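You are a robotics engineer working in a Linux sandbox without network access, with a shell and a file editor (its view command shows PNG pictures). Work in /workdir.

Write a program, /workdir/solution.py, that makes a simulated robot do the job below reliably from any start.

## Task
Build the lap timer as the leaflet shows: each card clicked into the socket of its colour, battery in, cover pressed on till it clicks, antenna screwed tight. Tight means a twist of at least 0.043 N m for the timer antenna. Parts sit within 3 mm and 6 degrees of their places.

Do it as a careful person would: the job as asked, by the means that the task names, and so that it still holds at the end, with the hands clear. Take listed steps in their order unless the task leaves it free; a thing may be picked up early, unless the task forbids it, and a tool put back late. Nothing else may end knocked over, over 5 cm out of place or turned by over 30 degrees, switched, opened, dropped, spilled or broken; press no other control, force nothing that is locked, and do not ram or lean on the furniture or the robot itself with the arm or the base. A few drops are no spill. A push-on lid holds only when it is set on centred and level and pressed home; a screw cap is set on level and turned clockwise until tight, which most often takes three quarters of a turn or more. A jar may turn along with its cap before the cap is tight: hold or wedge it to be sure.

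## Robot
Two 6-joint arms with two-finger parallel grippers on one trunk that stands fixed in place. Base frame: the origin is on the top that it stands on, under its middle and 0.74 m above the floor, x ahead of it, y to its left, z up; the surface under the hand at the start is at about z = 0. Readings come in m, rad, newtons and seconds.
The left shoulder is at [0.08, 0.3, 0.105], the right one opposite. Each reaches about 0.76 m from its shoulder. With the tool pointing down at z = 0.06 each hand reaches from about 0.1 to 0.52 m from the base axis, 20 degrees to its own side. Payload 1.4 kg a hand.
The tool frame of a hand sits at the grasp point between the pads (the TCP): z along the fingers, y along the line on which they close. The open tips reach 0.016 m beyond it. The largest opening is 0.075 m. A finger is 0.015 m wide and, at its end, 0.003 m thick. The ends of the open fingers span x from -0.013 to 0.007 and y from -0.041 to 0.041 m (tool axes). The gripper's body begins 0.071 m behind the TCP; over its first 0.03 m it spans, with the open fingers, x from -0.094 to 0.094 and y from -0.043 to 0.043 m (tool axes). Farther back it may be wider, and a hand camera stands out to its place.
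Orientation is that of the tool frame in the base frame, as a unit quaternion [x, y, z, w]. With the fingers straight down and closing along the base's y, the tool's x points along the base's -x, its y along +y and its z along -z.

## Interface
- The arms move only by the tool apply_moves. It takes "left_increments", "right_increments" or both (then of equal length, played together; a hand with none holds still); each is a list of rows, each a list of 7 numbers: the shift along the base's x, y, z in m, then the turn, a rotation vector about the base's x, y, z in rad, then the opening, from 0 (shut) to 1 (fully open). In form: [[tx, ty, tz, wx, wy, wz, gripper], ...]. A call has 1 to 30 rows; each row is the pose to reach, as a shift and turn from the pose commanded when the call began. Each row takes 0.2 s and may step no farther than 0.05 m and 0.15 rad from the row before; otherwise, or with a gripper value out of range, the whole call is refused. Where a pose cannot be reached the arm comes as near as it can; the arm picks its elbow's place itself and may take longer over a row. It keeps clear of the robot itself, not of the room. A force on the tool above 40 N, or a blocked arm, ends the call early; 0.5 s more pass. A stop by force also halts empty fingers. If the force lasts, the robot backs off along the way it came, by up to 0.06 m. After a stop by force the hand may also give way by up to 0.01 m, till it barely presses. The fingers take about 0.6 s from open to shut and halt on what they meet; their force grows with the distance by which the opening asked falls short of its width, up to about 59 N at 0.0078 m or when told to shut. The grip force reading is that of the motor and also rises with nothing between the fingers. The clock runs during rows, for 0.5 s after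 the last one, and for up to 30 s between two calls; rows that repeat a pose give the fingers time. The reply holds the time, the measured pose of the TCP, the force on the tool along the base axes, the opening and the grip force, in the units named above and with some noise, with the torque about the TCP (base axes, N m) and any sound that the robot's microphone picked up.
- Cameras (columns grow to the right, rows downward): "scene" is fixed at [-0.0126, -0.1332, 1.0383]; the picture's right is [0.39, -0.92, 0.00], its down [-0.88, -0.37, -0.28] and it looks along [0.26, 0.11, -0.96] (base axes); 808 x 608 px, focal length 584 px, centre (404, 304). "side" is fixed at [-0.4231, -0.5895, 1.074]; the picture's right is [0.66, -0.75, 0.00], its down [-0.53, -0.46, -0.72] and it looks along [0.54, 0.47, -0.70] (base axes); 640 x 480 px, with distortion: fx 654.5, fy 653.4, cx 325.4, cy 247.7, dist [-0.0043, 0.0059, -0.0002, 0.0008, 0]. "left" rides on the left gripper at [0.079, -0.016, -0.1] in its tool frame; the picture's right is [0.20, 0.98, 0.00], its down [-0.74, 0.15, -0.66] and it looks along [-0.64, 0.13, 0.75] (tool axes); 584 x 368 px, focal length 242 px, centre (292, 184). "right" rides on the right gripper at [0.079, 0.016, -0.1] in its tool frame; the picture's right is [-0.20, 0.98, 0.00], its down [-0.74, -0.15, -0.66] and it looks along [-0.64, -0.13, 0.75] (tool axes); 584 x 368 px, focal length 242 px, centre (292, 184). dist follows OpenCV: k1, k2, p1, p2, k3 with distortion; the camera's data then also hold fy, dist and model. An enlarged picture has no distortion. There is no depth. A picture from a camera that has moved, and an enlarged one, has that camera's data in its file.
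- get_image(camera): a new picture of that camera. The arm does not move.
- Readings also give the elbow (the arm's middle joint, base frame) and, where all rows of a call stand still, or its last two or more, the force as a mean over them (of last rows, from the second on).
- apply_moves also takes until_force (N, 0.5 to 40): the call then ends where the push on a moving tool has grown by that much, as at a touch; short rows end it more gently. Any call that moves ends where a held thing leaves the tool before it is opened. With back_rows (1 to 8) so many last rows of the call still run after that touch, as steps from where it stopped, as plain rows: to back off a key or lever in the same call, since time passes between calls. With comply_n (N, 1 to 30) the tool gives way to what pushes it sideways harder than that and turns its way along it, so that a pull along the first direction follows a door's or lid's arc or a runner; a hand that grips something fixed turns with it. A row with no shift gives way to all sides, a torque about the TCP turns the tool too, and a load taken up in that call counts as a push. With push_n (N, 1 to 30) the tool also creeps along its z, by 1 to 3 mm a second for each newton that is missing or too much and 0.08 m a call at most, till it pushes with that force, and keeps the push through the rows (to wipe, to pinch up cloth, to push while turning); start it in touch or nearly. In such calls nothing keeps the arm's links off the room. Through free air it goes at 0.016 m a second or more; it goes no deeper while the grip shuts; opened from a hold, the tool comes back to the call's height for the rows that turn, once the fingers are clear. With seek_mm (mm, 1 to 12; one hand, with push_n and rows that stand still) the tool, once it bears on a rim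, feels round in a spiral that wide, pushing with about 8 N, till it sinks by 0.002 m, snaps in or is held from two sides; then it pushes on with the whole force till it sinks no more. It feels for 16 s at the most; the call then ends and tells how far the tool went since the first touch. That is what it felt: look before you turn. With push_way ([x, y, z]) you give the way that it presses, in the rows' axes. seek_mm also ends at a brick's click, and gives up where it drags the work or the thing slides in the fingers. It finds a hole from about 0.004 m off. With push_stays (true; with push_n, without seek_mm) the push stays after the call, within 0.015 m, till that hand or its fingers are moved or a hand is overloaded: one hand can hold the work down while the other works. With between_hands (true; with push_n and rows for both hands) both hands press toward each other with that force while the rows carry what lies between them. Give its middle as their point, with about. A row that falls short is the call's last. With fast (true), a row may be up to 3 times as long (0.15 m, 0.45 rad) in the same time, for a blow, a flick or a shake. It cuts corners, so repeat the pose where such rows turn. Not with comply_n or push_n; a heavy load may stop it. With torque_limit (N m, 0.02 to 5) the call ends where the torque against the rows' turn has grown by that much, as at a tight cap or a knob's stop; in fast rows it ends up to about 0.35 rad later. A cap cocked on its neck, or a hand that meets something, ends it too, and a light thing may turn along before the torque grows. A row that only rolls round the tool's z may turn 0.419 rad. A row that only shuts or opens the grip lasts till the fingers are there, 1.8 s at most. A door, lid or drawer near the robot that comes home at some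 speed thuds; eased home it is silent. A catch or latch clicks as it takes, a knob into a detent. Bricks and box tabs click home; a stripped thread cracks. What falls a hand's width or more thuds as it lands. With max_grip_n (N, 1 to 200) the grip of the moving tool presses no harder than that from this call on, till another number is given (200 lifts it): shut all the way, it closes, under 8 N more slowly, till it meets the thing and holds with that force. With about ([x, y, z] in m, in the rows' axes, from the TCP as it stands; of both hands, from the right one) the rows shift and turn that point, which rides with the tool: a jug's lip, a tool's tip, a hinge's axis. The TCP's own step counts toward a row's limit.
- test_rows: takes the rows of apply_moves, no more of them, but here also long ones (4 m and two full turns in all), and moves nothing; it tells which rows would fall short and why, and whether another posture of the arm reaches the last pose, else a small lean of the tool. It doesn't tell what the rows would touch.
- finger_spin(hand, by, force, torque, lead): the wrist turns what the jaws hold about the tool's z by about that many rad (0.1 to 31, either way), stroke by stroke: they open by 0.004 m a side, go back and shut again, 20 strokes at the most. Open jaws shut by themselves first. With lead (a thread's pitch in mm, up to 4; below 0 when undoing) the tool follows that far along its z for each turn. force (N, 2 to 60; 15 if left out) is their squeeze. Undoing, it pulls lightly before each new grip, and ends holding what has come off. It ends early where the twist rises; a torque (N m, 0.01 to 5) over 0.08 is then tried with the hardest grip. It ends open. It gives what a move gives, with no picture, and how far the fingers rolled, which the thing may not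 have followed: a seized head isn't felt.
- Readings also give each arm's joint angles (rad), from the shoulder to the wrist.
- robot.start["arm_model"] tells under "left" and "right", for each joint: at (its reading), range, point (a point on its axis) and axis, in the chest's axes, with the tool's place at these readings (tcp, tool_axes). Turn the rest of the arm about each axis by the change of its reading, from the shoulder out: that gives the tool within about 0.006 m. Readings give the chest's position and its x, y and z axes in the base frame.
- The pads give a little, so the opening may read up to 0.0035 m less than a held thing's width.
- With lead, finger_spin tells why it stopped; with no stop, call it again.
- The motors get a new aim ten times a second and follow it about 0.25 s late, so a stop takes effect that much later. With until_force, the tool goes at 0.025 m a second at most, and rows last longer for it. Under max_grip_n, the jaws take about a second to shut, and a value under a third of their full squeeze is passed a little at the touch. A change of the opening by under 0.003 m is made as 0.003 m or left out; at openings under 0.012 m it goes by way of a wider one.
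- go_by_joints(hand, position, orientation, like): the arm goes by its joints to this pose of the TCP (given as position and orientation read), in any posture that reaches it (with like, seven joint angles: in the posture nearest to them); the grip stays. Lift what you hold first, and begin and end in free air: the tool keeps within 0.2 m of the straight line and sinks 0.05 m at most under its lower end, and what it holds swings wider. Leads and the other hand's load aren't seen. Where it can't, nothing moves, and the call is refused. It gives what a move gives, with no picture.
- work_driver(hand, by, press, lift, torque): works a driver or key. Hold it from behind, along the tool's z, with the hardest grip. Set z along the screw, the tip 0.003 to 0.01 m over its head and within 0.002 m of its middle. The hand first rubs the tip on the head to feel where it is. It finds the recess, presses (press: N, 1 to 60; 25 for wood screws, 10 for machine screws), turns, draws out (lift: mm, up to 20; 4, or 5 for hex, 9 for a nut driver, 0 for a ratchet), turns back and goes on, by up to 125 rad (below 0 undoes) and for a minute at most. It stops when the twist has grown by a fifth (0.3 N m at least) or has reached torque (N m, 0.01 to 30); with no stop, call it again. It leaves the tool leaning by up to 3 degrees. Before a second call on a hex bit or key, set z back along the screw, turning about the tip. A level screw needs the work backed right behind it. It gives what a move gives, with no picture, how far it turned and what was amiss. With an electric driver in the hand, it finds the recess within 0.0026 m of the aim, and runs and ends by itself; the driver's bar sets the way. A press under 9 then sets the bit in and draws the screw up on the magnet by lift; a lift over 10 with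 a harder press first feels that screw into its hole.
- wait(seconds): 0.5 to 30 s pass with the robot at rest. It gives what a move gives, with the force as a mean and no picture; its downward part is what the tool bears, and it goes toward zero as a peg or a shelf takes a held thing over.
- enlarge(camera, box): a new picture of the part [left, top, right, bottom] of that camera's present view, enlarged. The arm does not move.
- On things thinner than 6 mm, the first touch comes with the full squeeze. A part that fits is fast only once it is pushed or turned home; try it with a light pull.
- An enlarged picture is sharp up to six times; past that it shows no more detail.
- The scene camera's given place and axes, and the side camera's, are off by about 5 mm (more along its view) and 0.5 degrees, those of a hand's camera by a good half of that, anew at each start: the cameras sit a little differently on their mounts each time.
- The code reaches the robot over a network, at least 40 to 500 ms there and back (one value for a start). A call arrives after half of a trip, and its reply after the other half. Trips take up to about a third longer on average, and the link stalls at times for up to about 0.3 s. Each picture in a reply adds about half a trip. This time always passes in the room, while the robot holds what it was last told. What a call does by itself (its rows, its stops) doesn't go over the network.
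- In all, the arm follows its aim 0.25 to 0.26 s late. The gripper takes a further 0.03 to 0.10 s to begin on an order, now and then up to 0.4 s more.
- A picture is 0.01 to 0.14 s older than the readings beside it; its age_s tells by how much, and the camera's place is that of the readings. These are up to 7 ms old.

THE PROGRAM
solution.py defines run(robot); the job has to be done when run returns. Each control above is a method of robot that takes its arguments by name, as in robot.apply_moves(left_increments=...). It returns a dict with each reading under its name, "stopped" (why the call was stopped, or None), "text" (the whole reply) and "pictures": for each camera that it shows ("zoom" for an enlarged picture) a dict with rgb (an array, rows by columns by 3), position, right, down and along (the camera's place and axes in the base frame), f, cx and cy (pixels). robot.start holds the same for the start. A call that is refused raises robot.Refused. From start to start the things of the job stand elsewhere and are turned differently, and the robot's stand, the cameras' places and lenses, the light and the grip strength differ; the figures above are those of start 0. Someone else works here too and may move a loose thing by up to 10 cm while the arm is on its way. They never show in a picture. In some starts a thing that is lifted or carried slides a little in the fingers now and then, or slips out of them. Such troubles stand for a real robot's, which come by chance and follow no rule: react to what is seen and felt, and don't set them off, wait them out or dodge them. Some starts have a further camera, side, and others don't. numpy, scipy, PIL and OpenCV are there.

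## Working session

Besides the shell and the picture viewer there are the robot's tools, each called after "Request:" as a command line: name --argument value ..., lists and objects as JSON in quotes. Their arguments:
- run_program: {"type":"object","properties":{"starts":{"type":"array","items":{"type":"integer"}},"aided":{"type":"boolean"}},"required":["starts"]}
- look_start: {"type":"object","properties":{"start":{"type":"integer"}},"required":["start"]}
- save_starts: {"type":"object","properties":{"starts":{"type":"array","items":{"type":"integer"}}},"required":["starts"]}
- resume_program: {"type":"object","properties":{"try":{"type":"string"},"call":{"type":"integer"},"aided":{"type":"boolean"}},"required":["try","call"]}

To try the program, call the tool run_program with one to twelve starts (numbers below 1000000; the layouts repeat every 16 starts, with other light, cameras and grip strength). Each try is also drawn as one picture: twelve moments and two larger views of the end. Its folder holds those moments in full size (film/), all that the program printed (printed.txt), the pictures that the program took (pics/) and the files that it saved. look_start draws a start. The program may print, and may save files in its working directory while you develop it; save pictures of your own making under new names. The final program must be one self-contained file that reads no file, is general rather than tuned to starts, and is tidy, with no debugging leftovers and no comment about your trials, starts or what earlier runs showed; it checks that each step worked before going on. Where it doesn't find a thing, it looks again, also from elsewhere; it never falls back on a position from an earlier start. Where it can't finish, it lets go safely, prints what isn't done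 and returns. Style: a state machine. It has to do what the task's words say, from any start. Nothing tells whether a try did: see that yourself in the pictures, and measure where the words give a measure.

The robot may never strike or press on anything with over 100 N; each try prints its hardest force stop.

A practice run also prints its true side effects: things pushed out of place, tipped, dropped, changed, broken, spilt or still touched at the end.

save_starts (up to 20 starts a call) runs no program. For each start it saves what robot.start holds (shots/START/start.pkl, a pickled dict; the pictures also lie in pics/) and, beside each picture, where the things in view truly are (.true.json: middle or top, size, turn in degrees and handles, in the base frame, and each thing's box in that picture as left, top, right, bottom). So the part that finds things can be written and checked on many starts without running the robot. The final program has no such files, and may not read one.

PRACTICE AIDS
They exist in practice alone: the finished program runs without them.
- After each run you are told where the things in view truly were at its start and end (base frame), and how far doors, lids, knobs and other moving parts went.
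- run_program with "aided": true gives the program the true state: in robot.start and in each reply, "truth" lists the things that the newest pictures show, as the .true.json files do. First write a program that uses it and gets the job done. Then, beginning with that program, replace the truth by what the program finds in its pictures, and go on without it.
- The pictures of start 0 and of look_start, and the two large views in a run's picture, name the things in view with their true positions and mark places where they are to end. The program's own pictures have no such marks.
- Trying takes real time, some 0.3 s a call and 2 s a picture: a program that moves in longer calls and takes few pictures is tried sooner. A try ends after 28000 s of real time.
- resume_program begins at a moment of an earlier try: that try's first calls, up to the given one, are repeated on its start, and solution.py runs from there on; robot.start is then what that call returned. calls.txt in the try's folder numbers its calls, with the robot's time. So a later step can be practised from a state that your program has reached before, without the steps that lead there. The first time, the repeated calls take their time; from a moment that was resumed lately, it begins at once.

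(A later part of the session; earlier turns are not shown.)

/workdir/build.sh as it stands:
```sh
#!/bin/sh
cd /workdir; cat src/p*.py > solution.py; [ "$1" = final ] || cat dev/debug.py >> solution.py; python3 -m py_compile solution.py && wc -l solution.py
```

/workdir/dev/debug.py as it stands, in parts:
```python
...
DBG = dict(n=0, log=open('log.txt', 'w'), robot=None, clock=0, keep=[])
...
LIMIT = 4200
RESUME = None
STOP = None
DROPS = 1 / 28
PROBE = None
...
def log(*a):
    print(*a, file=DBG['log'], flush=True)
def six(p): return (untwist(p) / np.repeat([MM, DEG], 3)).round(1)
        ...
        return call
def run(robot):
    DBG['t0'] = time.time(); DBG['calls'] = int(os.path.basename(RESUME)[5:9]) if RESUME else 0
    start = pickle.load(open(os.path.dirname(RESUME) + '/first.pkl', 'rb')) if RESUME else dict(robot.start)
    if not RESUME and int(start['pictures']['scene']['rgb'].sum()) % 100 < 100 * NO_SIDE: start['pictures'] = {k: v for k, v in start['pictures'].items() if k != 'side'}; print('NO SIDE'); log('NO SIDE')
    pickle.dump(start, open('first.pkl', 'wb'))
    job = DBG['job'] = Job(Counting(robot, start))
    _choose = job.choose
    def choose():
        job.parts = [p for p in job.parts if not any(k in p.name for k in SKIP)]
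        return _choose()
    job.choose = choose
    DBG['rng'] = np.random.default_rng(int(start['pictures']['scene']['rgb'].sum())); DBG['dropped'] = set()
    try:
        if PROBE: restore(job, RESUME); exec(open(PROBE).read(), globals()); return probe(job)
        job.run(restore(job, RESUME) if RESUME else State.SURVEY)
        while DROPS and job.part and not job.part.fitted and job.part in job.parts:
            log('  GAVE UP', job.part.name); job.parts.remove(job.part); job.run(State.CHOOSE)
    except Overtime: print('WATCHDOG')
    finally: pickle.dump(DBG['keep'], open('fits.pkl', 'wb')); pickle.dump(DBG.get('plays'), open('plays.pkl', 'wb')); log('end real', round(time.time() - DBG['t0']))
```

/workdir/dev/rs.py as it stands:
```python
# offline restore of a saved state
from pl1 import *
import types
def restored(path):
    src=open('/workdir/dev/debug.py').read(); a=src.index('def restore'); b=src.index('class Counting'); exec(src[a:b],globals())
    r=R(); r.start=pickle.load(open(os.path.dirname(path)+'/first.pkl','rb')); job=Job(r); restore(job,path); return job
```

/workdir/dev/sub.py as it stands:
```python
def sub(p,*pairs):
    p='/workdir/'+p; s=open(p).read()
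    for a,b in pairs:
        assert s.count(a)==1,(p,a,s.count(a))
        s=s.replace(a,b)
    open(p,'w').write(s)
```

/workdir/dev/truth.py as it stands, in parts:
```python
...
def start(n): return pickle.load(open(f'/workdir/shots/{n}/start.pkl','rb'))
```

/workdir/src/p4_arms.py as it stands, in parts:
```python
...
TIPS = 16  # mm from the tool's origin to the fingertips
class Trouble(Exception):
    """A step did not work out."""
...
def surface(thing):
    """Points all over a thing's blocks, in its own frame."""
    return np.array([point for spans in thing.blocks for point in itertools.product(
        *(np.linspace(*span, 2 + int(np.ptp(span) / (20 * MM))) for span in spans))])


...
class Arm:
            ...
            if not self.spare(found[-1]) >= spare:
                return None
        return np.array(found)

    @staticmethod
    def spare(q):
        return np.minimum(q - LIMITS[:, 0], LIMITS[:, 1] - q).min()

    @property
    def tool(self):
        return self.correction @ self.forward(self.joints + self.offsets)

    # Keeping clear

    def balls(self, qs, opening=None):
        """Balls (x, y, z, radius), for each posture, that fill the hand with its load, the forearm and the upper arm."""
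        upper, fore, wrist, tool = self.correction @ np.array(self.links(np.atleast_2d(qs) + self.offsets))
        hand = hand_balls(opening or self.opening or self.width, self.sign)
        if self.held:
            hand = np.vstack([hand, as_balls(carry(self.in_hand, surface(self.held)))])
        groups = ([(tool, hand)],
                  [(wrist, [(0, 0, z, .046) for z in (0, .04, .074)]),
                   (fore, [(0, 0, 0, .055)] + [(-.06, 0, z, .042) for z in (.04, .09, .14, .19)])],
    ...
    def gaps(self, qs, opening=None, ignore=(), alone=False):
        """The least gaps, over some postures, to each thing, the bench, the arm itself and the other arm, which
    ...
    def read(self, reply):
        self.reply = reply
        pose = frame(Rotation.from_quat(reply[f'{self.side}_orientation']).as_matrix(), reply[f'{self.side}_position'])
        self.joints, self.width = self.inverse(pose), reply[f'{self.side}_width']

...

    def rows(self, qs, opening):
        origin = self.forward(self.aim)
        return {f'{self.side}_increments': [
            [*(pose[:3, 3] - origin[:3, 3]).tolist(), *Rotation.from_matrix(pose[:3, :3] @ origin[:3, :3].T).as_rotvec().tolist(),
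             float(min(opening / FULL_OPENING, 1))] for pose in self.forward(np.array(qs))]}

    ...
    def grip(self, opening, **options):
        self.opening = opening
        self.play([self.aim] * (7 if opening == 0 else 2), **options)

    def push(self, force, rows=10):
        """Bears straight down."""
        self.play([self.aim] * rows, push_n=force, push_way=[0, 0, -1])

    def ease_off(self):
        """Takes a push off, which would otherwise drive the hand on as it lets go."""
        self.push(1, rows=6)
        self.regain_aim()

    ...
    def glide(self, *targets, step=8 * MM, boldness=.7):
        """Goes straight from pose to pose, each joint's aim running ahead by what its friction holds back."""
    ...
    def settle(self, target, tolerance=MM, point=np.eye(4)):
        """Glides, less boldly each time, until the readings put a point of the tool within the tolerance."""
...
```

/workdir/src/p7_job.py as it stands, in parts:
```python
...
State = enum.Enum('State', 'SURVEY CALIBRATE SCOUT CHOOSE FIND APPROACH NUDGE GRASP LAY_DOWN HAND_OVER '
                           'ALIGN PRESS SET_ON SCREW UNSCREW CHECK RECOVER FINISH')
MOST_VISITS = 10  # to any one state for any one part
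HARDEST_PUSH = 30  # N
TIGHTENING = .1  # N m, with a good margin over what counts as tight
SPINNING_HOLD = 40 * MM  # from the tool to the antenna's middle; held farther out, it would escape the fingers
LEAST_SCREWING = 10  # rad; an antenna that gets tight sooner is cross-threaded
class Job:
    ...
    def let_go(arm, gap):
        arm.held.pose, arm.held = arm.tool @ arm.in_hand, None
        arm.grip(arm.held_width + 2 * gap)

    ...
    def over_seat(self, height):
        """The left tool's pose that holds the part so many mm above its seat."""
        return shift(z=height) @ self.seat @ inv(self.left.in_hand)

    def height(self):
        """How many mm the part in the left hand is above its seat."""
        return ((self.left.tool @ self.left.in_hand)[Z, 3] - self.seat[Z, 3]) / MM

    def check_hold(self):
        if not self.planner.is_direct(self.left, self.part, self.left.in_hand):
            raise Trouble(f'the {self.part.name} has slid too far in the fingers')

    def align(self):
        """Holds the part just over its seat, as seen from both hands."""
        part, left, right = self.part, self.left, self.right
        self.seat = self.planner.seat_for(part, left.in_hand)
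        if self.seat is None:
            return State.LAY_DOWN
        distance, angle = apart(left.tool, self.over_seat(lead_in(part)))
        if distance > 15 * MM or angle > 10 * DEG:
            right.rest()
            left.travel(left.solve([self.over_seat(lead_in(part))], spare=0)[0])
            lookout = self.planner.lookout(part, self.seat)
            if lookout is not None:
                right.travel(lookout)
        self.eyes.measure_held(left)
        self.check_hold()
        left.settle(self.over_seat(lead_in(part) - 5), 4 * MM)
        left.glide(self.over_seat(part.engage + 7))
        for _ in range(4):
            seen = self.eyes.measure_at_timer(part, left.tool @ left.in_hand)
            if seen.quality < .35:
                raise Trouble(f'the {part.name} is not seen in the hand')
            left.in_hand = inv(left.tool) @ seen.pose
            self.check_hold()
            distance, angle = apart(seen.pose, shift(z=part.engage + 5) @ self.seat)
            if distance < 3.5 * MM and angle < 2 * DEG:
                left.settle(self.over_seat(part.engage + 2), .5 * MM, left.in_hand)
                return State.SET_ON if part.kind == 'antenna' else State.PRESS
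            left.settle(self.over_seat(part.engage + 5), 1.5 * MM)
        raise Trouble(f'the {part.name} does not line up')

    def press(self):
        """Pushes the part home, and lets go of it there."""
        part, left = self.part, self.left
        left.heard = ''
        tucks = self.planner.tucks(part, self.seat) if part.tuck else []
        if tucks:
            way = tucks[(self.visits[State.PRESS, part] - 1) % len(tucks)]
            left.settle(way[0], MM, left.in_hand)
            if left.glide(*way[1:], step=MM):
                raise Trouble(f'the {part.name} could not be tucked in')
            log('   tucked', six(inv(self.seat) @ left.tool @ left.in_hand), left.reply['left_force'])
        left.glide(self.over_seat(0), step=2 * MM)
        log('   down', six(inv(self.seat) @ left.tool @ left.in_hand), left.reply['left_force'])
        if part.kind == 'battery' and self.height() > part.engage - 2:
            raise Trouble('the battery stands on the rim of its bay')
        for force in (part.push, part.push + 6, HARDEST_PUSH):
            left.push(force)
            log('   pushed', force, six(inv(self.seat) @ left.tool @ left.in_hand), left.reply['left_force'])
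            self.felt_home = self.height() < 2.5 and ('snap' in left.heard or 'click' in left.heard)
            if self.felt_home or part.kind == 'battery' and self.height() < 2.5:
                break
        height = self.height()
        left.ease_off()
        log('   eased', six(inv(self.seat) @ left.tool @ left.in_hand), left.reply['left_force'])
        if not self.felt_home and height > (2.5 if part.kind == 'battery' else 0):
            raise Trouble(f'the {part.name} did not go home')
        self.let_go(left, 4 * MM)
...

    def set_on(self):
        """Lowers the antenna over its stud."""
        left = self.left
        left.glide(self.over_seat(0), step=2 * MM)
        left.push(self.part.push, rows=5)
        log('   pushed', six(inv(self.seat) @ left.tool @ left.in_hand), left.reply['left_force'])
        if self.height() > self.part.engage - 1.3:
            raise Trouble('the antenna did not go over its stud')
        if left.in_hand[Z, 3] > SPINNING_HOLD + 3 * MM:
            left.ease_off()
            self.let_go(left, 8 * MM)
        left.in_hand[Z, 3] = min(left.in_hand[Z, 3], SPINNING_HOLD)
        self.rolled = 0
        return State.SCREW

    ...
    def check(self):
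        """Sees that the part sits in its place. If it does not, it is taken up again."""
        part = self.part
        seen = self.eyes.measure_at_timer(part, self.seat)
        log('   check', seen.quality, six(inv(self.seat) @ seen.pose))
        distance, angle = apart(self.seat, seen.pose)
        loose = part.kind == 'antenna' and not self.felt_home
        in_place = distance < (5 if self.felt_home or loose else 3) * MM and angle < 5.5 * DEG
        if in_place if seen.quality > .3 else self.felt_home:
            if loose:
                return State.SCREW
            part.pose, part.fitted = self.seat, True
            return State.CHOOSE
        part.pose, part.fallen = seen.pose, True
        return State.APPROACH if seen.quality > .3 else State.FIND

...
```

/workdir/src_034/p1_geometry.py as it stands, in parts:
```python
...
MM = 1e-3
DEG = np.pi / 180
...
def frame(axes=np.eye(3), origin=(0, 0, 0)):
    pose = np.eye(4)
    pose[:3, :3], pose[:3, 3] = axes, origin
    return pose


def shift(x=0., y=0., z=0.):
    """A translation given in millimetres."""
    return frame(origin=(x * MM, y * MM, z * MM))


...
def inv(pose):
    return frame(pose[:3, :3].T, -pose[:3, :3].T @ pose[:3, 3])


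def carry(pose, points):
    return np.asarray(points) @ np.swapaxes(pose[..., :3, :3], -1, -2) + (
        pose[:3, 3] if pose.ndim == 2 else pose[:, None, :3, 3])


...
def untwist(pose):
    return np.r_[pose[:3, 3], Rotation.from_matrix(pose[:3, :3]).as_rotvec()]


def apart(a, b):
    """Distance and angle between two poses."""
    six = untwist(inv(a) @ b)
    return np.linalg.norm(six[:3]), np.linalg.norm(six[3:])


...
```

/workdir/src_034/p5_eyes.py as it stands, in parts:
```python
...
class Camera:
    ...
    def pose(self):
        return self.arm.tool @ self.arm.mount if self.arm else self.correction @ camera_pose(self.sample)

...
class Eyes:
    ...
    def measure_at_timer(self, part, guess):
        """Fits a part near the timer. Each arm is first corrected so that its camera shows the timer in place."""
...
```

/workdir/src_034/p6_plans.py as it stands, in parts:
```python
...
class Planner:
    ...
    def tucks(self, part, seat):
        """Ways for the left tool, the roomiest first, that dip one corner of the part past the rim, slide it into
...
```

```bash
cd /workdir && cat > /tmp/e1.py <<'E'
exec(open('dev/sub.py').read())
s=open('src/p7_job.py').read()
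a=s.index("        left.glide(self.over_seat(part.engage + 7))"); b=s.index("    def set_on(self):")
s=s[:a]+'''        left.glide(self.over_seat(part.engage + 7))
        for _ in range(4):
            distance, angle = apart(self.sight_held(), shift(z=part.engage + 5) @ self.seat)
            if distance < 3.5 * MM and angle < 2 * DEG:
                left.settle(self.over_seat(part.engage + 2), .5 * MM, left.in_hand)
                return State.SET_ON if part.kind == 'antenna' else State.TUCK if part.tuck else State.INSERT
            left.settle(self.over_seat(part.engage + 5), 1.5 * MM)
        raise Trouble(f'the {part.name} does not line up')

    def insert(self):
        """Lowers a card into its slot. If it lands on the rim, sees where it is and tries again from there."""
        part, left = self.part, self.left
        left.heard, rim = '', part.engage - 1.4
        for _ in range(4):
            left.glide(self.over_seat(0), step=2 * MM)
            log('   down', six(inv(self.seat) @ left.tool @ left.in_hand), left.reply['left_force'])
            if self.height() > rim:
                self.sight_held()
                log('   seen', six(inv(self.seat) @ left.tool @ left.in_hand))
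            if self.height() < rim:
                return State.PRESS
            left.glide(shift(z=3) @ left.tool)
            left.settle(self.over_seat(part.engage + 2), .5 * MM, left.in_hand)
        raise Trouble(f'the {part.name} stands on the rim of its socket')

    def tuck(self):
        """Works the battery or the cover in, corner first, by another corner each time."""
        part, left = self.part, self.left
        left.heard, ways = '', self.planner.tucks(part, self.seat)
        if ways:
            way = ways[(self.visits[State.TUCK, part] - 1) % len(ways)]
            left.settle(way[0], MM, left.in_hand)
            if left.glide(*way[1:], step=MM):
                raise Trouble(f'the {part.name} could not be tucked in')
            log('   tucked', six(inv(self.seat) @ left.tool @ left.in_hand), left.reply['left_force'])
        left.glide(self.over_seat(0), step=2 * MM)
        log('   down', six(inv(self.seat) @ left.tool @ left.in_hand), left.reply['left_force'])
        if part.kind == 'battery' and self.height() > part.engage - 2:
            raise Trouble('the battery stands on the rim of its bay')
        return State.PRESS

    def press(self):
        """Pushes the part home, and lets go of it there."""
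        part, left = self.part, self.left
        for force in (part.push, HARDEST_PUSH):
            left.push(force)
            log('   pushed', force, six(inv(self.seat) @ left.tool @ left.in_hand), left.reply['left_force'])
            self.felt_home = self.height() < 2.5 and (left.clicked or part.kind == 'battery')
            if self.felt_home or self.height() < -SLIDING:
                break
        left.ease_off()
        log('   eased', six(inv(self.seat) @ left.tool @ left.in_hand), left.reply['left_force'])
        if self.height() > 2.5:
            raise Trouble(f'the {part.name} did not go home')
        self.let_go(left, 4 * MM)
        left.glide(shift(z=35 - self.height()) @ left.tool)
        return State.CHECK

    def tamp(self):
        """Bears on top of a part that is in place but has not clicked."""
        part, left = self.part, self.left
        top = carry(self.seat, surface(part))[:, Z].max()
        tool = frame(self.over_seat(0)[:3, :3], (*self.seat[:2, 3], top)) @ shift(-1, 0, -TIPS)
        left.grip(8 * MM)
        left.settle(shift(z=part.engage + 4) @ tool, 1.5 * MM)
        left.glide(tool, step=2 * MM)
        left.push(HARDEST_PUSH)
        log('   tamped', six(inv(tool) @ left.tool), left.reply['left_force'])
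        left.ease_off()
        self.felt_home = left.clicked
        left.glide(shift(z=25) @ tool)
        left.grip(40 * MM)
        return State.CHECK

'''+s[b:]
open('src/p7_job.py','w').write(s)
sub('src/p7_job.py',
("""'ALIGN PRESS SET_ON SCREW""","""'ALIGN INSERT TUCK PRESS TAMP SET_ON SCREW"""),
("""HARDEST_PUSH = 30  # N
""","""HARDEST_PUSH = 30  # N
SLIDING = 8  # mm; a hand that sinks this far past the seat is sliding over its part
"""),
('''    def align(self):
''','''    def sight_held(self):
        """Sees from both hands where the part is, near its seat. Gives its pose."""
        left = self.left
        seen = self.eyes.measure_at_timer(self.part, left.tool @ left.in_hand)
        if seen.quality < .35:
            raise Trouble(f'the {self.part.name} is not seen in the hand')
        left.in_hand = inv(left.tool) @ seen.pose
        self.check_hold()
        return seen.pose

    def align(self):
'''),
('''        loose = part.kind == 'antenna' and not self.felt_home
        in_place = distance < (5 if self.felt_home or loose else 3) * MM and angle < 5.5 * DEG
        if in_place if seen.quality > .3 else self.felt_home:
            if loose:
                return State.SCREW
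            part.pose, part.fitted = self.seat, True
            return State.CHOOSE
''','''        in_place = seen.quality > .3 and distance < 5.5 * MM and angle < 5.5 * DEG
        if self.felt_home and (in_place or seen.quality <= .3):
            part.pose, part.fitted = self.seat, True
            return State.CHOOSE
        if in_place and part.kind == 'antenna':
            return State.SCREW
        centred = np.linalg.norm((seen.pose - self.seat)[:2, 3]) < 2.3 * MM
        if in_place and centred and self.visits[State.TAMP, part] < self.visits[State.PRESS, part]:
            return State.TAMP
'''))
sub('src/p4_arms.py',
('''    def rows(self, qs, opening):
''','''    @property
    def clicked(self):
        """Whether something has been heard to click home, and not to come out again."""
        return max(self.heard.rfind('snap'), self.heard.rfind('click')) > self.heard.rfind('pop')

    def rows(self, qs, opening):
'''))
E
python3 /tmp/e1.py; grep -h "heard" runs/0[23]*/log.txt | sed -E "s/.*(heard[^']*)'.*/\1/" | sort | uniq -c; ls runs/034_start50/state0[01]*.pkl | tail -12; grep -n -A12 "PRESS cover" runs/034_start58/log.txt | cut -c1-200; ls runs/034_start58/*ALIGN*
```

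```text
      2 heard: pop
    302 heard: snap
      5 heard: thud
runs/034_start50/state0121FIND.pkl
runs/034_start50/state0124APPROACH.pkl
runs/034_start50/state0128GRASP.pkl
runs/034_start50/state0134HAND_OVER.pkl
runs/034_start50/state0148ALIGN.pkl
runs/034_start50/state0161PRESS.pkl
runs/034_start50/state0167RECOVER.pkl
runs/034_start50/state0168ALIGN.pkl
runs/034_start50/state0177PRESS.pkl
runs/034_start50/state0183RECOVER.pkl
runs/034_start50/state0184ALIGN.pkl
runs/034_start50/state0193PRESS.pkl
331:PRESS cover call=497 t=833 real=1160
332-   tucked [ 0.6 -0.2  1.3 -0.2  0.3 -0. ] [1.7, -1.5, 1.6]
333-   down [ 0.3 -0.3  1.2 -0.1  0.1 -0.2] [0.8, 2.8, 1.0]
334-   pushed 22 [ -1.   -1.5 -25.3  -0.5  -0.    0.2] [-0.5, 1.0, 13.1]
335-   pushed 28 [ -0.1  -0.7 -26.7  -0.5  -0.1   0.2] [0.1, 1.3, 27.7]
336-   pushed 30 [  1.2   0.1 -28.5  -0.3  -0.4   0.2] [-0.2, 0.0, 29.9]
337-   eased [ -0.4  -1.7 -24.7  -0.7   0.    0.1] [0.6, 0.5, -0.8]
338-    grip left 0.062 -> 0.0621 0.1
339-   opened [ -0.5  -2.3 -24.7  -0.7   0.    0.1] [0.9, -1.2, 0.5]
340-CHECK cover call=508 t=854 real=1184
341-      fit#137 [145] timer q 0.90 n 9 moved [-0.1 -0.3 -0.1  0.   0.  -0.1] at [193.5 132.6   1.9] 0.4s
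342-      fit#138 [146] timer q 0.68 n 85 moved [-0.2  0.3  0.  -0.   0.  -0. ] at [194.  132.7   2. ] 0.6s
343-      fit#139 [143, 144, 146] cover q 0.68 n 369 moved [-0.3 -0.4  1.   0.4 -0.1  0.1] at [194.1 123.1  38. ] 16.2s
runs/034_start58/state0121ALIGN.pkl
runs/034_start58/state0168ALIGN.pkl
runs/034_start58/state0231ALIGN.pkl
runs/034_start58/state0277ALIGN.pkl
runs/034_start58/state0383ALIGN.pkl
runs/034_start58/state0422ALIGN.pkl
runs/034_start58/state0483ALIGN.pkl
runs/034_start58/state0528ALIGN.pkl
```

```bash
cd /workdir && cat > /tmp/e2.py <<'E'
exec(open('dev/sub.py').read())
sub('dev/debug.py',
("DROPS = 1 / 28","DROPS = 0"),
("RESUME = None","RESUME = True"),
("STOP = None","STOP = lambda job, name: name == 'CHOOSE'"),
("""def run(robot):
    DBG['t0']""","""def pick(start):
    import glob
    best = (1e9, None)
    for f in glob.glob('/workdir/runs/0[3-9]*/state*.pkl'):
        d = pickle.load(open(f, 'rb')); r = max((a[0]['reply'] for a in d['arms']), key=lambda r: r['clock'])
        off = abs(d['clock'] - start['clock']) * .001 + sum(np.abs(np.array(r[k]) - start[k]).sum() for k in ('left_position', 'right_position', 'left_elbow', 'right_elbow'))
        best = min(best, (off, f))
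    print('resuming', best); return best[1]
def run(robot):
    global RESUME
    if RESUME is True: RESUME = pick(robot.start)
    DBG['t0']"""))
E
python3 /tmp/e2.py; ./build.sh
```

```text
2090 solution.py
```

Request:
resume_program --try "034_start50" --call 148

```text
start 50: the program ran to its end; ended at 485 s after 181 calls; force stops 0; side effects: none; picture: runs/035_start50/film.png
truly, at the start (base frame, m): timer battery middle [0.294, 0.026, 0.011], turned 1.0 degrees; red receiver card middle [0.132, -0.012, 0.006], turned 40.0 degrees; yellow receiver card middle [0.24, 0.145, 0.01], turned 0.0 degrees; green receiver card middle [0.268, 0.457, 0.006], turned -44.0 degrees; blue receiver card middle [0.255, 0.203, 0.008], turned -22.0 degrees; white controller card middle [0.377, 0.343, 0.006], turned -65.0 degrees; timer cover middle [0.097, -0.131, 0.019], turned -13.0 degrees; timer antenna middle [0.312, 0.332, 0.045], turned -90.0 degrees; card holder middle [0.312, 0.236, 0.007], turned -90.0 degrees; propeller guard middle [0.225, -0.288, 0.11], turned -90.0 degrees; spinner nut middle [0.225, -0.288, 0.086], turned -90.0 degrees; broken red propeller middle [0.234, -0.282, 0.071], turned -145.0 degrees; thrust rig leaflet middle [0.524, -0.42, 0.133], turned -90.0 degrees; lap timer leaflet middle [0.521, 0.157, 0.133], turned -90.0 degrees; black thumb nut middle [0.225, -0.37, 0.11], turned -90.0 degrees; black thumb nut middle [0.225, -0.206, 0.11], turned -90.0 degrees
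truly, at the end (base frame, m): timer battery middle [0.294, 0.026, 0.011], turned 1.0 degrees; red receiver card middle [0.195, 0.308, 0.032], turned 90.0 degrees; yellow receiver card middle [0.24, 0.145, 0.01], turned 0.0 degrees; green receiver card middle [0.268, 0.457, 0.006], turned -44.0 degrees; blue receiver card middle [0.255, 0.203, 0.008], turned -22.0 degrees; white controller card middle [0.377, 0.343, 0.006], turned -65.0 degrees; timer cover middle [0.097, -0.131, 0.019], turned -13.0 degrees; timer antenna middle [0.314, 0.333, 0.045], turned -89.0 degrees; card holder middle [0.313, 0.237, 0.007], turned -90.0 degrees; lap timer leaflet middle [0.521, 0.157, 0.133], turned -90.0 degrees; black thumb nut middle [0.225, -0.206, 0.11], turned -90.0 degrees; propeller guard middle [0.225, -0.288, 0.11], turned -90.0 degrees; broken red propeller middle [0.234, -0.282, 0.071], turned -145.0 degrees; spinner nut middle [0.225, -0.288, 0.086], turned -90.0 degrees
resuming (np.float64(0.0018000000000000212), '/workdir/runs/034_start50/state0148ALIGN.pkl')
Trying again, as the red card did not go home.
Trying again, as the red card stands on the rim of its socket.
Trying again, as the red card did not go home.
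WATCHDOG
```

Request:
resume_program --try "034_start58" --call 483

```text
start 58: the program ran to its end; ended at 865 s after 36 calls; force stops 0; side effects: none; picture: runs/036_start58/film.png
truly, at the start (base frame, m): timer battery middle [0.152, -0.071, 0.011], turned 101.0 degrees; red receiver card middle [0.339, 0.298, 0.006], turned 87.0 degrees; yellow receiver card middle [0.24, -0.061, 0.006], turned -49.0 degrees; green receiver card middle [0.183, 0.344, 0.006], turned -102.0 degrees; blue receiver card middle [0.355, -0.041, 0.006], turned -133.0 degrees; white controller card middle [0.275, 0.163, 0.008], turned 172.0 degrees; timer cover middle [0.306, -0.184, 0.019], turned 12.0 degrees; timer antenna middle [0.325, 0.231, 0.045], turned -98.0 degrees; black thumb nut middle [0.225, -0.306, 0.11], turned -90.0 degrees; propeller guard middle [0.225, -0.388, 0.111], turned -90.0 degrees; broken red propeller middle [0.234, -0.382, 0.071], turned -145.0 degrees; spinner nut middle [0.225, -0.388, 0.086], turned -90.0 degrees; card holder middle [0.312, 0.136, 0.007], turned -98.0 degrees; black thumb nut middle [0.225, -0.47, 0.11], turned -90.0 degrees; thrust rig leaflet middle [0.524, -0.52, 0.133], turned -90.0 degrees; lap timer leaflet middle [0.532, 0.053, 0.133], turned -91.0 degrees
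truly, at the end (base frame, m): timer battery middle [0.195, 0.065, 0.024], turned 89.0 degrees; red receiver card middle [0.195, 0.208, 0.032], turned -90.0 degrees; yellow receiver card middle [0.195, 0.182, 0.032], turned -90.0 degrees; green receiver card middle [0.195, 0.156, 0.032], turned -90.0 degrees; blue receiver card middle [0.195, 0.13, 0.032], turned -90.0 degrees; timer cover middle [0.195, 0.132, 0.037], turned -90.0 degrees; timer antenna middle [0.325, 0.231, 0.045], turned -98.0 degrees; card holder middle [0.312, 0.136, 0.007], turned -98.0 degrees; black thumb nut middle [0.225, -0.306, 0.11], turned -90.0 degrees; lap timer leaflet middle [0.532, 0.053, 0.133], turned -91.0 degrees; propeller guard middle [0.225, -0.388, 0.111], turned -90.0 degrees; broken red propeller middle [0.234, -0.382, 0.071], turned -145.0 degrees; spinner nut middle [0.225, -0.388, 0.086], turned -90.0 degrees; black thumb nut middle [0.225, -0.47, 0.11], turned -90.0 degrees
resuming (np.float64(0.0017999999999999917), '/workdir/runs/034_start58/state0483ALIGN.pkl')
WATCHDOG
```

```bash
cd /workdir; cut -c1-200 runs/035_start50/log.txt; echo; cut -c1-200 runs/036_start58/log.txt
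```

```text
ALIGN red card call=148 t=0 real=1
      fit#0 [3] red card q 0.73 n 33 moved [-0.3 -0.1  0.   0.   0.   0.1] at [201.9 314.3  83.7] 0.4s
      fit#1 [4] timer q 0.68 n 214 moved [-0.6 -0.2 -0.3 -0.   0.1  0. ] at [198.8 250.7   1.7] 0.2s
      fit#2 [5] timer q 0.63 n 184 moved [-0.7  0.  -1.3  0.   0.2 -0.2] at [199.  250.7   0.7] 0.3s
      fit#3 [4, 5] red card q 0.72 n 102 moved [-0.4 -0.3  0.1 -0.7 -0.4 -0.4] at [197.  315.2  48.6] 0.1s
INSERT red card call=164 t=267 real=43
   down [-6.7 -1.5 -0.2 -0.3  0.1 -0.2] [-1.7, -0.5, 9.4]
      fit#4 [6] timer q 0.65 n 215 moved [-0.1  0.  -0.5 -0.1 -0.1  0.2] at [199.  250.1   1.5] 0.2s
      fit#5 [7] timer q 0.61 n 177 moved [-0.2  0.1 -0.6  0.   0.   0. ] at [199.1 250.2   1.4] 0.2s
      fit#6 [6, 7] red card q 0.56 n 81 moved [-0.3 -0.3  0.5 -0.  -0.3  0. ] at [198.  316.2  43.7] 1.1s
   seen [-7.6 -1.2  0.6 -0.1 -0.2 -0.1]
   down [-7.7 -0.5  1.1 -0.2  0.3 -0.3] [-1.4, 0.6, 9.7]
      fit#7 [8] timer q 0.66 n 218 moved [ 0.4 -0.4  0.  -0.   0.1 -0.3] at [198.6 249.6   2. ] 0.2s
      fit#8 [9] timer q 0.59 n 174 moved [-0.3  0.1 -0.2  0.   0.   0. ] at [199.1 250.3   1.8] 0.2s
      fit#9 [8, 9] red card q 0.55 n 78 moved [-0.   0.1 -0.1 -0.  -0.5 -0.2] at [199.2 316.2  43.9] 1.3s
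   seen [-7.8 -0.   0.6 -0.6 -0.4 -0.4]
   down [-8.6 -0.3 -0.  -0.4  0.5  0.1] [0.2, -0.7, 12.7]
      fit#10 [10] timer q 0.66 n 221 moved [ 0.3  0.1 -0.2  0.1 -0.1  0.1] at [199.1 249.7   1.8] 0.2s
      fit#11 [11] timer q 0.59 n 172 moved [-0.2  0.1  0.2  0.   0.   0. ] at [199.1 250.2   2.2] 0.2s
      fit#12 [10, 11] red card q 0.56 n 79 moved [-0.1 -0.  -0.  -0.3 -0.3 -0.3] at [199.2 317.2  45. ] 1.2s
   seen [-8.9  0.  -0.4 -0.6  0.2 -0.3]
   down [-6.1 -1.8  0.7 -0.3 -0.  -0.1] [0.7, -0.3, 8.8]
      fit#13 [12] timer q 0.64 n 205 moved [-0.1  0.   0.5 -0.  -0.  -0. ] at [199.  250.1   2.5] 0.2s
      fit#14 [13] timer q 0.59 n 170 moved [ 0.   0.2  0.1 -0.   0.  -0. ] at [199.2 250.    2.1] 0.2s
      fit#15 [12, 13] red card q 0.55 n 76 moved [ 0.2  0.1 -0.1  0.   0.   0. ] at [197.9 316.   41.9] 1.1s
   seen [-5.8 -1.3  0.8 -0.2 -0.  -0.1]
PRESS red card call=194 t=297 real=99
   pushed 20 [-3.6 -0.9  0.6 -0.6  0.2  0.2] [0.8, -1.3, 21.0]
   pushed 30 [-0.2 -2.9  0.7 -0.9  0.6 -0.5] [1.1, -1.4, 30.2]
   eased [-5.2 -1.7  0.3 -1.   0.7  0.2] [-0.8, -0.5, 1.5]
  !! Trouble('the red card did not go home')
RECOVER red card call=198 t=307 real=114
ALIGN red card call=199 t=308 real=116
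      fit#16 [14] red card q 0.72 n 33 moved [ 0.3  0.4 -0.3  0.2  0.8  0.7] at [199.1 316.5  70.2] 0.4s
      fit#17 [15] timer q 0.67 n 221 moved [-0.7  0.2  0.3  0.   0.1  0.2] at [199.2 250.7   2.3] 0.2s
      fit#18 [16] timer q 0.62 n 200 moved [ 0.1  0.3 -0.1 -0.  -0.  -0.1] at [199.3 249.9   1.9] 0.2s
      fit#19 [15, 16] red card q 0.72 n 102 moved [-0.5 -0.4  0.3 -0.1 -0.5 -0.2] at [198.4 315.2  50.8] 0.1s
INSERT red card call=207 t=315 real=129
   down [-6.3 -1.   1.  -0.1  0.  -0. ] [-0.6, 0.0, 7.8]
      fit#20 [17] timer q 0.67 n 220 moved [ 0.2 -0.2 -0.4 -0.   0.  -0.1] at [198.8 249.8   1.6] 0.2s
      fit#21 [18] timer q 0.58 n 170 moved [ 0.   0.1 -0.1  0.   0.   0. ] at [199.1 250.    1.9] 0.2s
      fit#22 [17, 18] red card q 0.57 n 80 moved [ 0.  -0.   0.1  0.  -0.4 -0.6] at [198.5 316.1  43.1] 1.3s
   seen [-7.  -0.7  0.7 -0.3 -0.5 -0.6]
   down [-6.9  1.5 -0.7 -0.3  0.4  0.6] [-1.5, 0.2, 7.9]
      fit#23 [19] timer q 0.67 n 231 moved [ 0.1 -0.1 -0.  -0.  -0.  -0. ] at [198.9 249.9   2. ] 0.2s
      fit#24 [20] timer q 0.58 n 169 moved [-0. -0.  0.  0.  0. -0.] at [199. 250.   2.] 0.2s
      fit#25 [19, 20] red card q 0.61 n 86 moved [-0.1 -0.   0.  -0.  -0.1  0.2] at [200.9 317.8  43.4] 1.1s
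   seen [-7.3  1.7 -1.  -0.3  0.3  0.7]
   down [-7.9  0.5 -1.2 -0.1  0.4  0.2] [-0.2, -0.9, 9.2]
      fit#26 [21] timer q 0.66 n 225 moved [ 0.2  0.2  0.   0.  -0.   0.1] at [199.2 249.9   2. ] 0.2s
      fit#27 [22] timer q 0.60 n 176 moved [ 0.   0.1  0.1 -0.  -0.   0. ] at [199.1 250.    2.1] 0.2s
      fit#28 [21, 22] red card q 0.60 n 84 moved [ 0.1  0.1 -0.   0.1  0.1 -0. ] at [199.9 317.8  44.3] 1.2s
   seen [-8.2  0.6 -1.   0.1  0.5  0.1]
   down [-7.6  0.4 -0.8  0.   0.4  0.2] [-1.3, -0.8, 8.2]
      fit#29 [23] timer q 0.64 n 218 moved [ 0.1 -0.1 -0.  -0.  -0.  -0. ] at [198.9 249.9   2. ] 0.2s
      fit#30 [24] timer q 0.59 n 170 moved [-0.4  0.1  0.  -0.  -0.  -0. ] at [199.1 250.4   2. ] 0.2s
      fit#31 [23, 24] red card q 0.56 n 79 moved [-0.1 -0.1  0.  -0.1 -0.1  0. ] at [200.  317.3  44.1] 0.9s
   seen [-8.   0.7 -0.5 -0.   0.3  0.3]
  !! Trouble('the red card stands on the rim of its socket')
RECOVER red card call=233 t=344 real=173
ALIGN red card call=234 t=345 real=174
      fit#32 [25] red card q 0.73 n 35 moved [ 0.4  0.4 -0.3  0.2  0.9  0.4] at [200.9 316.7  74. ] 0.5s
      fit#33 [26] timer q 0.68 n 229 moved [-0.8 -0.1  0.4  0.   0.1  0. ] at [198.9 250.8   2.4] 0.3s
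      fit#34 [27] timer q 0.63 n 202 moved [-0.1  0.1 -0.1 -0.   0.   0. ] at [199.1 250.1   1.9] 0.3s
      fit#35 [26, 27] red card q 0.71 n 100 moved [-0.5 -0.4  0.3 -0.2 -0.5 -0.1] at [198.9 315.5  51. ] 0.1s
INSERT red card call=242 t=352 real=185
   down [-6.6 -0.4  0.9  0.  -0.2 -0.2] [-0.8, -1.2, 7.8]
      fit#36 [28] timer q 0.64 n 215 moved [ 0.5  0.1 -0.4 -0.   0.  -0.2] at [199.1 249.5   1.6] 0.2s
      fit#37 [29] timer q 0.60 n 172 moved [ 0.1  0.   0.   0.   0.  -0. ] at [199.  249.9   2. ] 0.3s
      fit#38 [28, 29] red card q 0.56 n 79 moved [ 0.1  0.   0.1 -0.1 -0.3 -0.3] at [199.1 316.1  43.3] 1.2s
   seen [-7.2 -0.1  0.7 -0.1 -0.6 -0.4]
   down [-7.5  0.6 -0.2  0.   0.4  0.3] [0.5, 0.4, 7.8]
      fit#39 [30] timer q 0.64 n 219 moved [ 0.1 -0.2 -0.3  0.  -0.1  0. ] at [198.8 249.9   1.7] 0.2s
      fit#40 [31] timer q 0.58 n 169 moved [ 0.1  0.   0.   0.  -0.  -0. ] at [199. 250.   2.] 0.2s
      fit#41 [30, 31] red card q 0.55 n 78 moved [-0.3 -0.2  0.1 -0.4 -0.4 -0.1] at [200.2 317.3  44.2] 0.9s
   seen [-8.1  0.9 -0.5 -0.3  0.2  0.1]
   down [-6.3 -0.9  1.  -0.2  0.1 -0.2] [1.2, 0.1, 7.7]
      fit#42 [32] timer q 0.66 n 212 moved [-0.2  0.2  0.4  0.   0.1 -0. ] at [199.2 250.2   2.4] 0.2s
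      fit#43 [33] timer q 0.58 n 170 moved [ 0.   0.1 -0.  -0.  -0.   0. ] at [199.1 250.    2. ] 0.2s
      fit#44 [32, 33] red card q 0.55 n 78 moved [ 0.2  0.2 -0.1  0.3  0.2 -0.1] at [198.4 315.8  42. ] 1.2s
   seen [-5.9 -0.8  1.1 -0.   0.2 -0.5]
PRESS red card call=259 t=368 real=212
   pushed 20 [-2.9 -0.1  0.6 -0.6  0.5  0.1] [-0.5, -2.7, 19.3]
   pushed 30 [ 0.6 -2.9  0.5 -1.   1.1 -0.6] [-0.9, -3.3, 30.6]
   eased [-4.2 -1.3  1.1 -1.1  1.2  0.1] [-0.7, 0.3, 0.5]
  !! Trouble('the red card did not go home')
RECOVER red card call=263 t=379 real=224
LAY_DOWN red card call=264 t=380 real=226
      fit#45 [34] red card q 0.84 n 38 moved [ 1.2  0.7 -0.6  0.2  1.3  0.3] at [220.6   9.1  58.5] 0.7s
    grip left 0.025 -> 0.025 0.1
FIND red card call=270 t=398 real=245
      fit#46 [36] red card q 0.99 n 154 moved [ 1.4  0.8 -5.1  0.4  0.5 -2.5] at [220.4   7.8   0.4] 0.0s
APPROACH red card call=273 t=402 real=252
    grip plan right score 9.9 direct True open 0.044 tilt 0 [0.225 0.007 0.017] [-1.  0. -0.] None
      fit#47 [37] red card q 1.00 n 156 moved [ 0.2 -0.  -1.2 -0.8  0.1 -2.5] at [216.4   5.4   4.3] 0.0s
    grip plan right score 9.9 direct True open 0.044 tilt 0 [0.225 0.007 0.018] [-1.  0. -0.] None
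GRASP red card call=277 t=408 real=257
    grip right 0 -> 0.0292 26.0
      fit#48 [38] red card q 1.00 n 125 moved [-0.7 -0.4  1.4 -0.1  0.6  0.1] at [219.8   6.5  43.6] 0.1s
HAND_OVER red card call=283 t=418 real=264
      fit#49 [39] red card q 1.00 n 125 moved [ 0.2 -0.  -1.3 -0.1 -3.5 -0.2] at [286.2  56.4  59.4] 0.0s
      fit#50 [40] red card q 0.95 n 78 moved [ 1.   3.6  2.   0.2 -0.5  0.2] at [288.9  55.8  62.6] 0.0s
      fit#51 [41] red card q 0.90 n 73 moved [ 1.5 -0.1 -0.3  0.2 -0.3  0.1] at [289.9  55.   61.7] 0.0s
    grip left 0 -> 0.0101 55.2
    grip right 0.046 -> 0.0462 0.1
      fit#52 [42] red card q 0.93 n 40 moved [ 0.   0.7  0.2 -0.1 -0.2 -0.2] at [283.2  69.8  72. ] 0.0s
ALIGN red card call=296 t=437 real=285
      fit#53 [43] red card q 0.77 n 33 moved [-0.4 -0.1  0.  -0.  -0.1  0.1] at [200.3 315.6  83. ] 0.4s
      fit#54 [44] timer q 0.71 n 235 moved [-0.8 -0.6 -0.2 -0.   0.1  0. ] at [198.4 250.8   1.8] 0.3s
      fit#55 [45] timer q 0.70 n 256 moved [ 1.1 -0.7 -0.4  0.1  0.1 -0.2] at [198.3 248.9   1.6] 0.2s
      fit#56 [44, 45] red card q 0.65 n 90 moved [-0.3 -0.1  0.1 -0.1 -0.   0.2] at [198.5 315.9  50.7] 1.0s
INSERT red card call=308 t=460 real=315
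   down [-6.6  0.3  0.1 -0.1  0.1  0.2] [0.7, -0.4, 8.0]
      fit#57 [46] timer q 0.68 n 226 moved [ 0.   0.4 -0.4 -0.  -0.   0.1] at [199.4 250.    1.6] 0.2s
      fit#58 [47] timer q 0.63 n 206 moved [ 0.1  0.1  0.1  0.1  0.  -0. ] at [199.1 249.9   2.1] 0.3s
      fit#59 [46, 47] red card q 0.53 n 71 moved [ 0.4  0.1 -0.1  0.  -0.1 -0. ] at [199.8 316.9  42.9] 1.3s
   seen [-6.8  0.6 -0.1  0.1 -0.1  0.2]
   down [-6.6 -0.2  0.  -0.3  0.3 -0. ] [1.0, 0.6, 9.2]
      fit#60 [48] timer q 0.66 n 215 moved [ 0.4 -0.2 -0.1 -0.  -0.  -0.1] at [198.8 249.6   1.9] 0.2s
      fit#61 [49] timer q 0.62 n 204 moved [0.1 0.1 0.1 0.1 0.  0. ] at [199.1 249.9   2.1] 0.2s
      fit#62 [48, 49] red card q 0.55 n 74 moved [ 0.  0. -0. -0.  0. -0.] at [199.6 316.9  43.1] 1.3s
   seen [-7.   0.3 -0.1 -0.1  0.2 -0.1]
   down [-5.1 -1.7 -0.8  0.1  0.2 -0.5] [0.4, -0.1, 5.8]
PRESS red card call=322 t=476 real=343
    note left 478.4 ['heard: snap'] None
   pushed 20 [ 2.3  0.9 -0.7  0.1  0.  -0.4] [4.6, 0.2, 18.9]
   eased [ 0.7 -0.5 -0.4  0.2  0.1 -0.6] [0.2, -0.4, 1.0]
    grip left 0.019 -> 0.019 0.1
CHECK red card call=327 t=484 real=352
      fit#63 [50] timer q 0.67 n 225 moved [-0.  -0.2  0.9  0.  -0.  -0.1] at [198.8 250.    2.9] 0.2s
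      fit#64 [51] timer q 0.64 n 208 moved [-0.3  0.  -0.1 -0.1  0.  -0. ] at [199.  250.3   1.9] 0.3s
      fit#65 [50, 51] red card q 0.61 n 126 moved [ 0.8 -0.4 -0.1  0.3 -0.5 -0.3] at [198.9 316.9  35.3] 2.6s
   check 0.6086956521739131 [ 0.8 -0.4 -0.1  0.3 -0.5 -0.3]
CHOOSE red card call=329 t=484 real=356
end real 356

ALIGN cover call=483 t=0 real=1
      fit#0 [4] cover q 0.99 n 220 moved [-0.   0.  -0.1  0.4 -0.  -0.1] at [190.6 120.6  82.8] 0.0s
      fit#1 [7] timer q 1.00 n 10 moved [ 0.  -0.6  0.1  0.  -0.  -0.1] at [193.2 132.5   2.1] 0.2s
      fit#2 [8] timer q 0.67 n 97 moved [ 0.2 -1.9 -1.4  0.   0.2  0. ] at [191.9 132.2   0.6] 0.3s
      fit#3 [5, 6, 8] cover q 0.69 n 274 moved [-0.7 -1.3  0.2  0.3  0.5  0.1] at [193.5 122.3  47.9] 3.0s
TUCK cover call=493 t=828 real=38
   tucked [ 0.4 -1.   1.5 -0.4  0.2  0. ] [2.4, -0.8, 3.0]
   down [ 0.6 -1.1  1.2 -0.2  0.1  0. ] [0.0, 0.6, 1.8]
PRESS cover call=497 t=836 real=50
   pushed 22 [ -0.2  -2.3 -25.5  -0.5   0.3   0.1] [-0.3, -0.4, 15.6]
   eased [  0.3  -2.3 -24.5  -0.6   0.2  -0. ] [1.0, 0.1, 0.3]
    grip left 0.062 -> 0.0619 0.0
CHECK cover call=502 t=845 real=63
      fit#4 [11] timer q 1.00 n 12 moved [-0.2  0.2 -0.2  0.   0.  -0.1] at [194.  132.6   1.8] 0.2s
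      fit#5 [12] timer q 0.60 n 87 moved [-0.3  0.2 -0.4  0.   0.1 -0.1] at [194.  132.8   1.6] 0.2s
      fit#6 [9, 10, 12] cover q 0.71 n 344 moved [-0.7 -0.6  1.3  0.1  0.2 -0.1] at [194.3 122.7  38.3] 0.2s
   check 0.7078189300411523 [-0.7 -0.6  1.3  0.1  0.2 -0.1]
TAMP cover call=506 t=845 real=68
    grip left 0.008 -> 0.0099 0.0
    note left 858.0 ['heard: snap'] None
   tamped [ 1.5 -0.4  4.8 -0.5 -0.1 -0. ] [-0.6, -1.3, 27.1]
    grip left 0.04 -> 0.0398 0.0
CHECK cover call=515 t=864 real=90
      fit#7 [15] timer q 1.00 n 14 moved [-0.  -0.3  0.   0.  -0.  -0.1] at [193.5 132.5   2. ] 0.1s
      fit#8 [16] timer q 0.63 n 91 moved [-0.1  0.1 -0.1 -0.   0.  -0. ] at [193.9 132.5   1.9] 0.2s
      fit#9 [13, 14, 16] cover q 0.72 n 416 moved [-0.3 -0.6  0.3  0.1  0.1 -0.1] at [194.3 123.1  37.3] 0.2s
   check 0.7197231833910035 [-0.3 -0.6  0.3  0.1  0.1 -0.1]
CHOOSE cover call=519 t=864 real=95
end real 95
```

```bash
cd /workdir/dev && cat > t51.py <<'E'
from rs import *
import rs
for path in ['/workdir/runs/035_start50/state0194PRESS.pkl','/workdir/runs/035_start50/state0322PRESS.pkl','/workdir/runs/034_start50/state0161PRESS.pkl']:
    job=restored(path); L=job.left
    print(L.joints, 'tool',L.tool[:3].round(3))
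    g=L.gaps(L.joints,opening=.011); names=[t.name for t in L.things if t.pose is not None and t is not L.held]+['bench','self','other']
    print([(n,round(x*1000)) for n,x in zip(names,g) if x<.06])
    print('in hand',untwist(L.in_hand))
    print('right',job.right.tool[:3,3], job.right.joints)
E
OMP_NUM_THREADS=1 python3 t51.py; ls ../runs/035_start50/film ../runs/034_start50/film; ls ../runs/035_start50/pics | head
```

```text
[-0.0094  0.      2.2277  1.2311  1.6039  0.0031] tool [[-0.944  0.018 -0.328  0.2  ]
 [ 0.008  0.999  0.034  0.316]
 [ 0.329  0.03  -0.944  0.054]]
[('timer', -2), ('antenna', 9), ('bench', 25), ('self', 11), ('other', 51)]
in hand [-0.0022 -0.0005  0.0116  1.0478 -1.4825  1.4229]
right [0.1757 0.1752 0.1207] [ 1.174   0.1718  2.1437 -0.2126  1.3964  1.3687]
[-0.0327  0.0195  2.2191  1.2445  1.5912 -0.015 ] tool [[-0.936  0.01  -0.351  0.198]
 [ 0.006  1.     0.012  0.318]
 [ 0.351  0.009 -0.936  0.054]]
[('timer', -2), ('antenna', 6), ('bench', 24), ('self', 11), ('other', 52)]
in hand [-0.0036 -0.0001  0.0123  1.0253 -1.4695  1.4561]
right [0.2358 0.1599 0.1188] [ 0.8825  0.4331  1.9097 -0.0939  0.7343  1.4824]
[-0.0342  0.0093  2.2066  1.2551  1.5871 -0.0153] tool [[-0.94   0.004 -0.34   0.201]
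 [ 0.002  1.     0.006  0.317]
 [ 0.34   0.005 -0.94   0.057]]
[('timer', 2), ('antenna', 10), ('bench', 28), ('self', 12), ('other', 50)]
in hand [-0.0028 -0.0002  0.012   1.0258 -1.4661  1.4586]
right [0.2471 0.1644 0.0991] [ 0.8683  0.5191  1.8635 -0.1486  0.7015  1.3379]
../runs/034_start50/film:
00_0s.png
01_54s.png
02_128s.png
03_206s.png
04_317s.png
05_510s.png
06_800s.png
07_1021s.png
08_1256s.png
09_1544s.png
10_2002s.png
11_2504s.png

../runs/035_start50/film:
00_0s.png
01_25s.png
02_54s.png
03_74s.png
04_106s.png
05_135s.png
06_172s.png
07_217s.png
08_269s.png
09_318s.png
10_395s.png
11_485s.png
178_zoom.json
178_zoom.png
183_zoom.json
183_zoom.png
186_zoom.json
186_zoom.png
187_zoom.json
187_zoom.png
197_zoom.json
197_zoom.png
```

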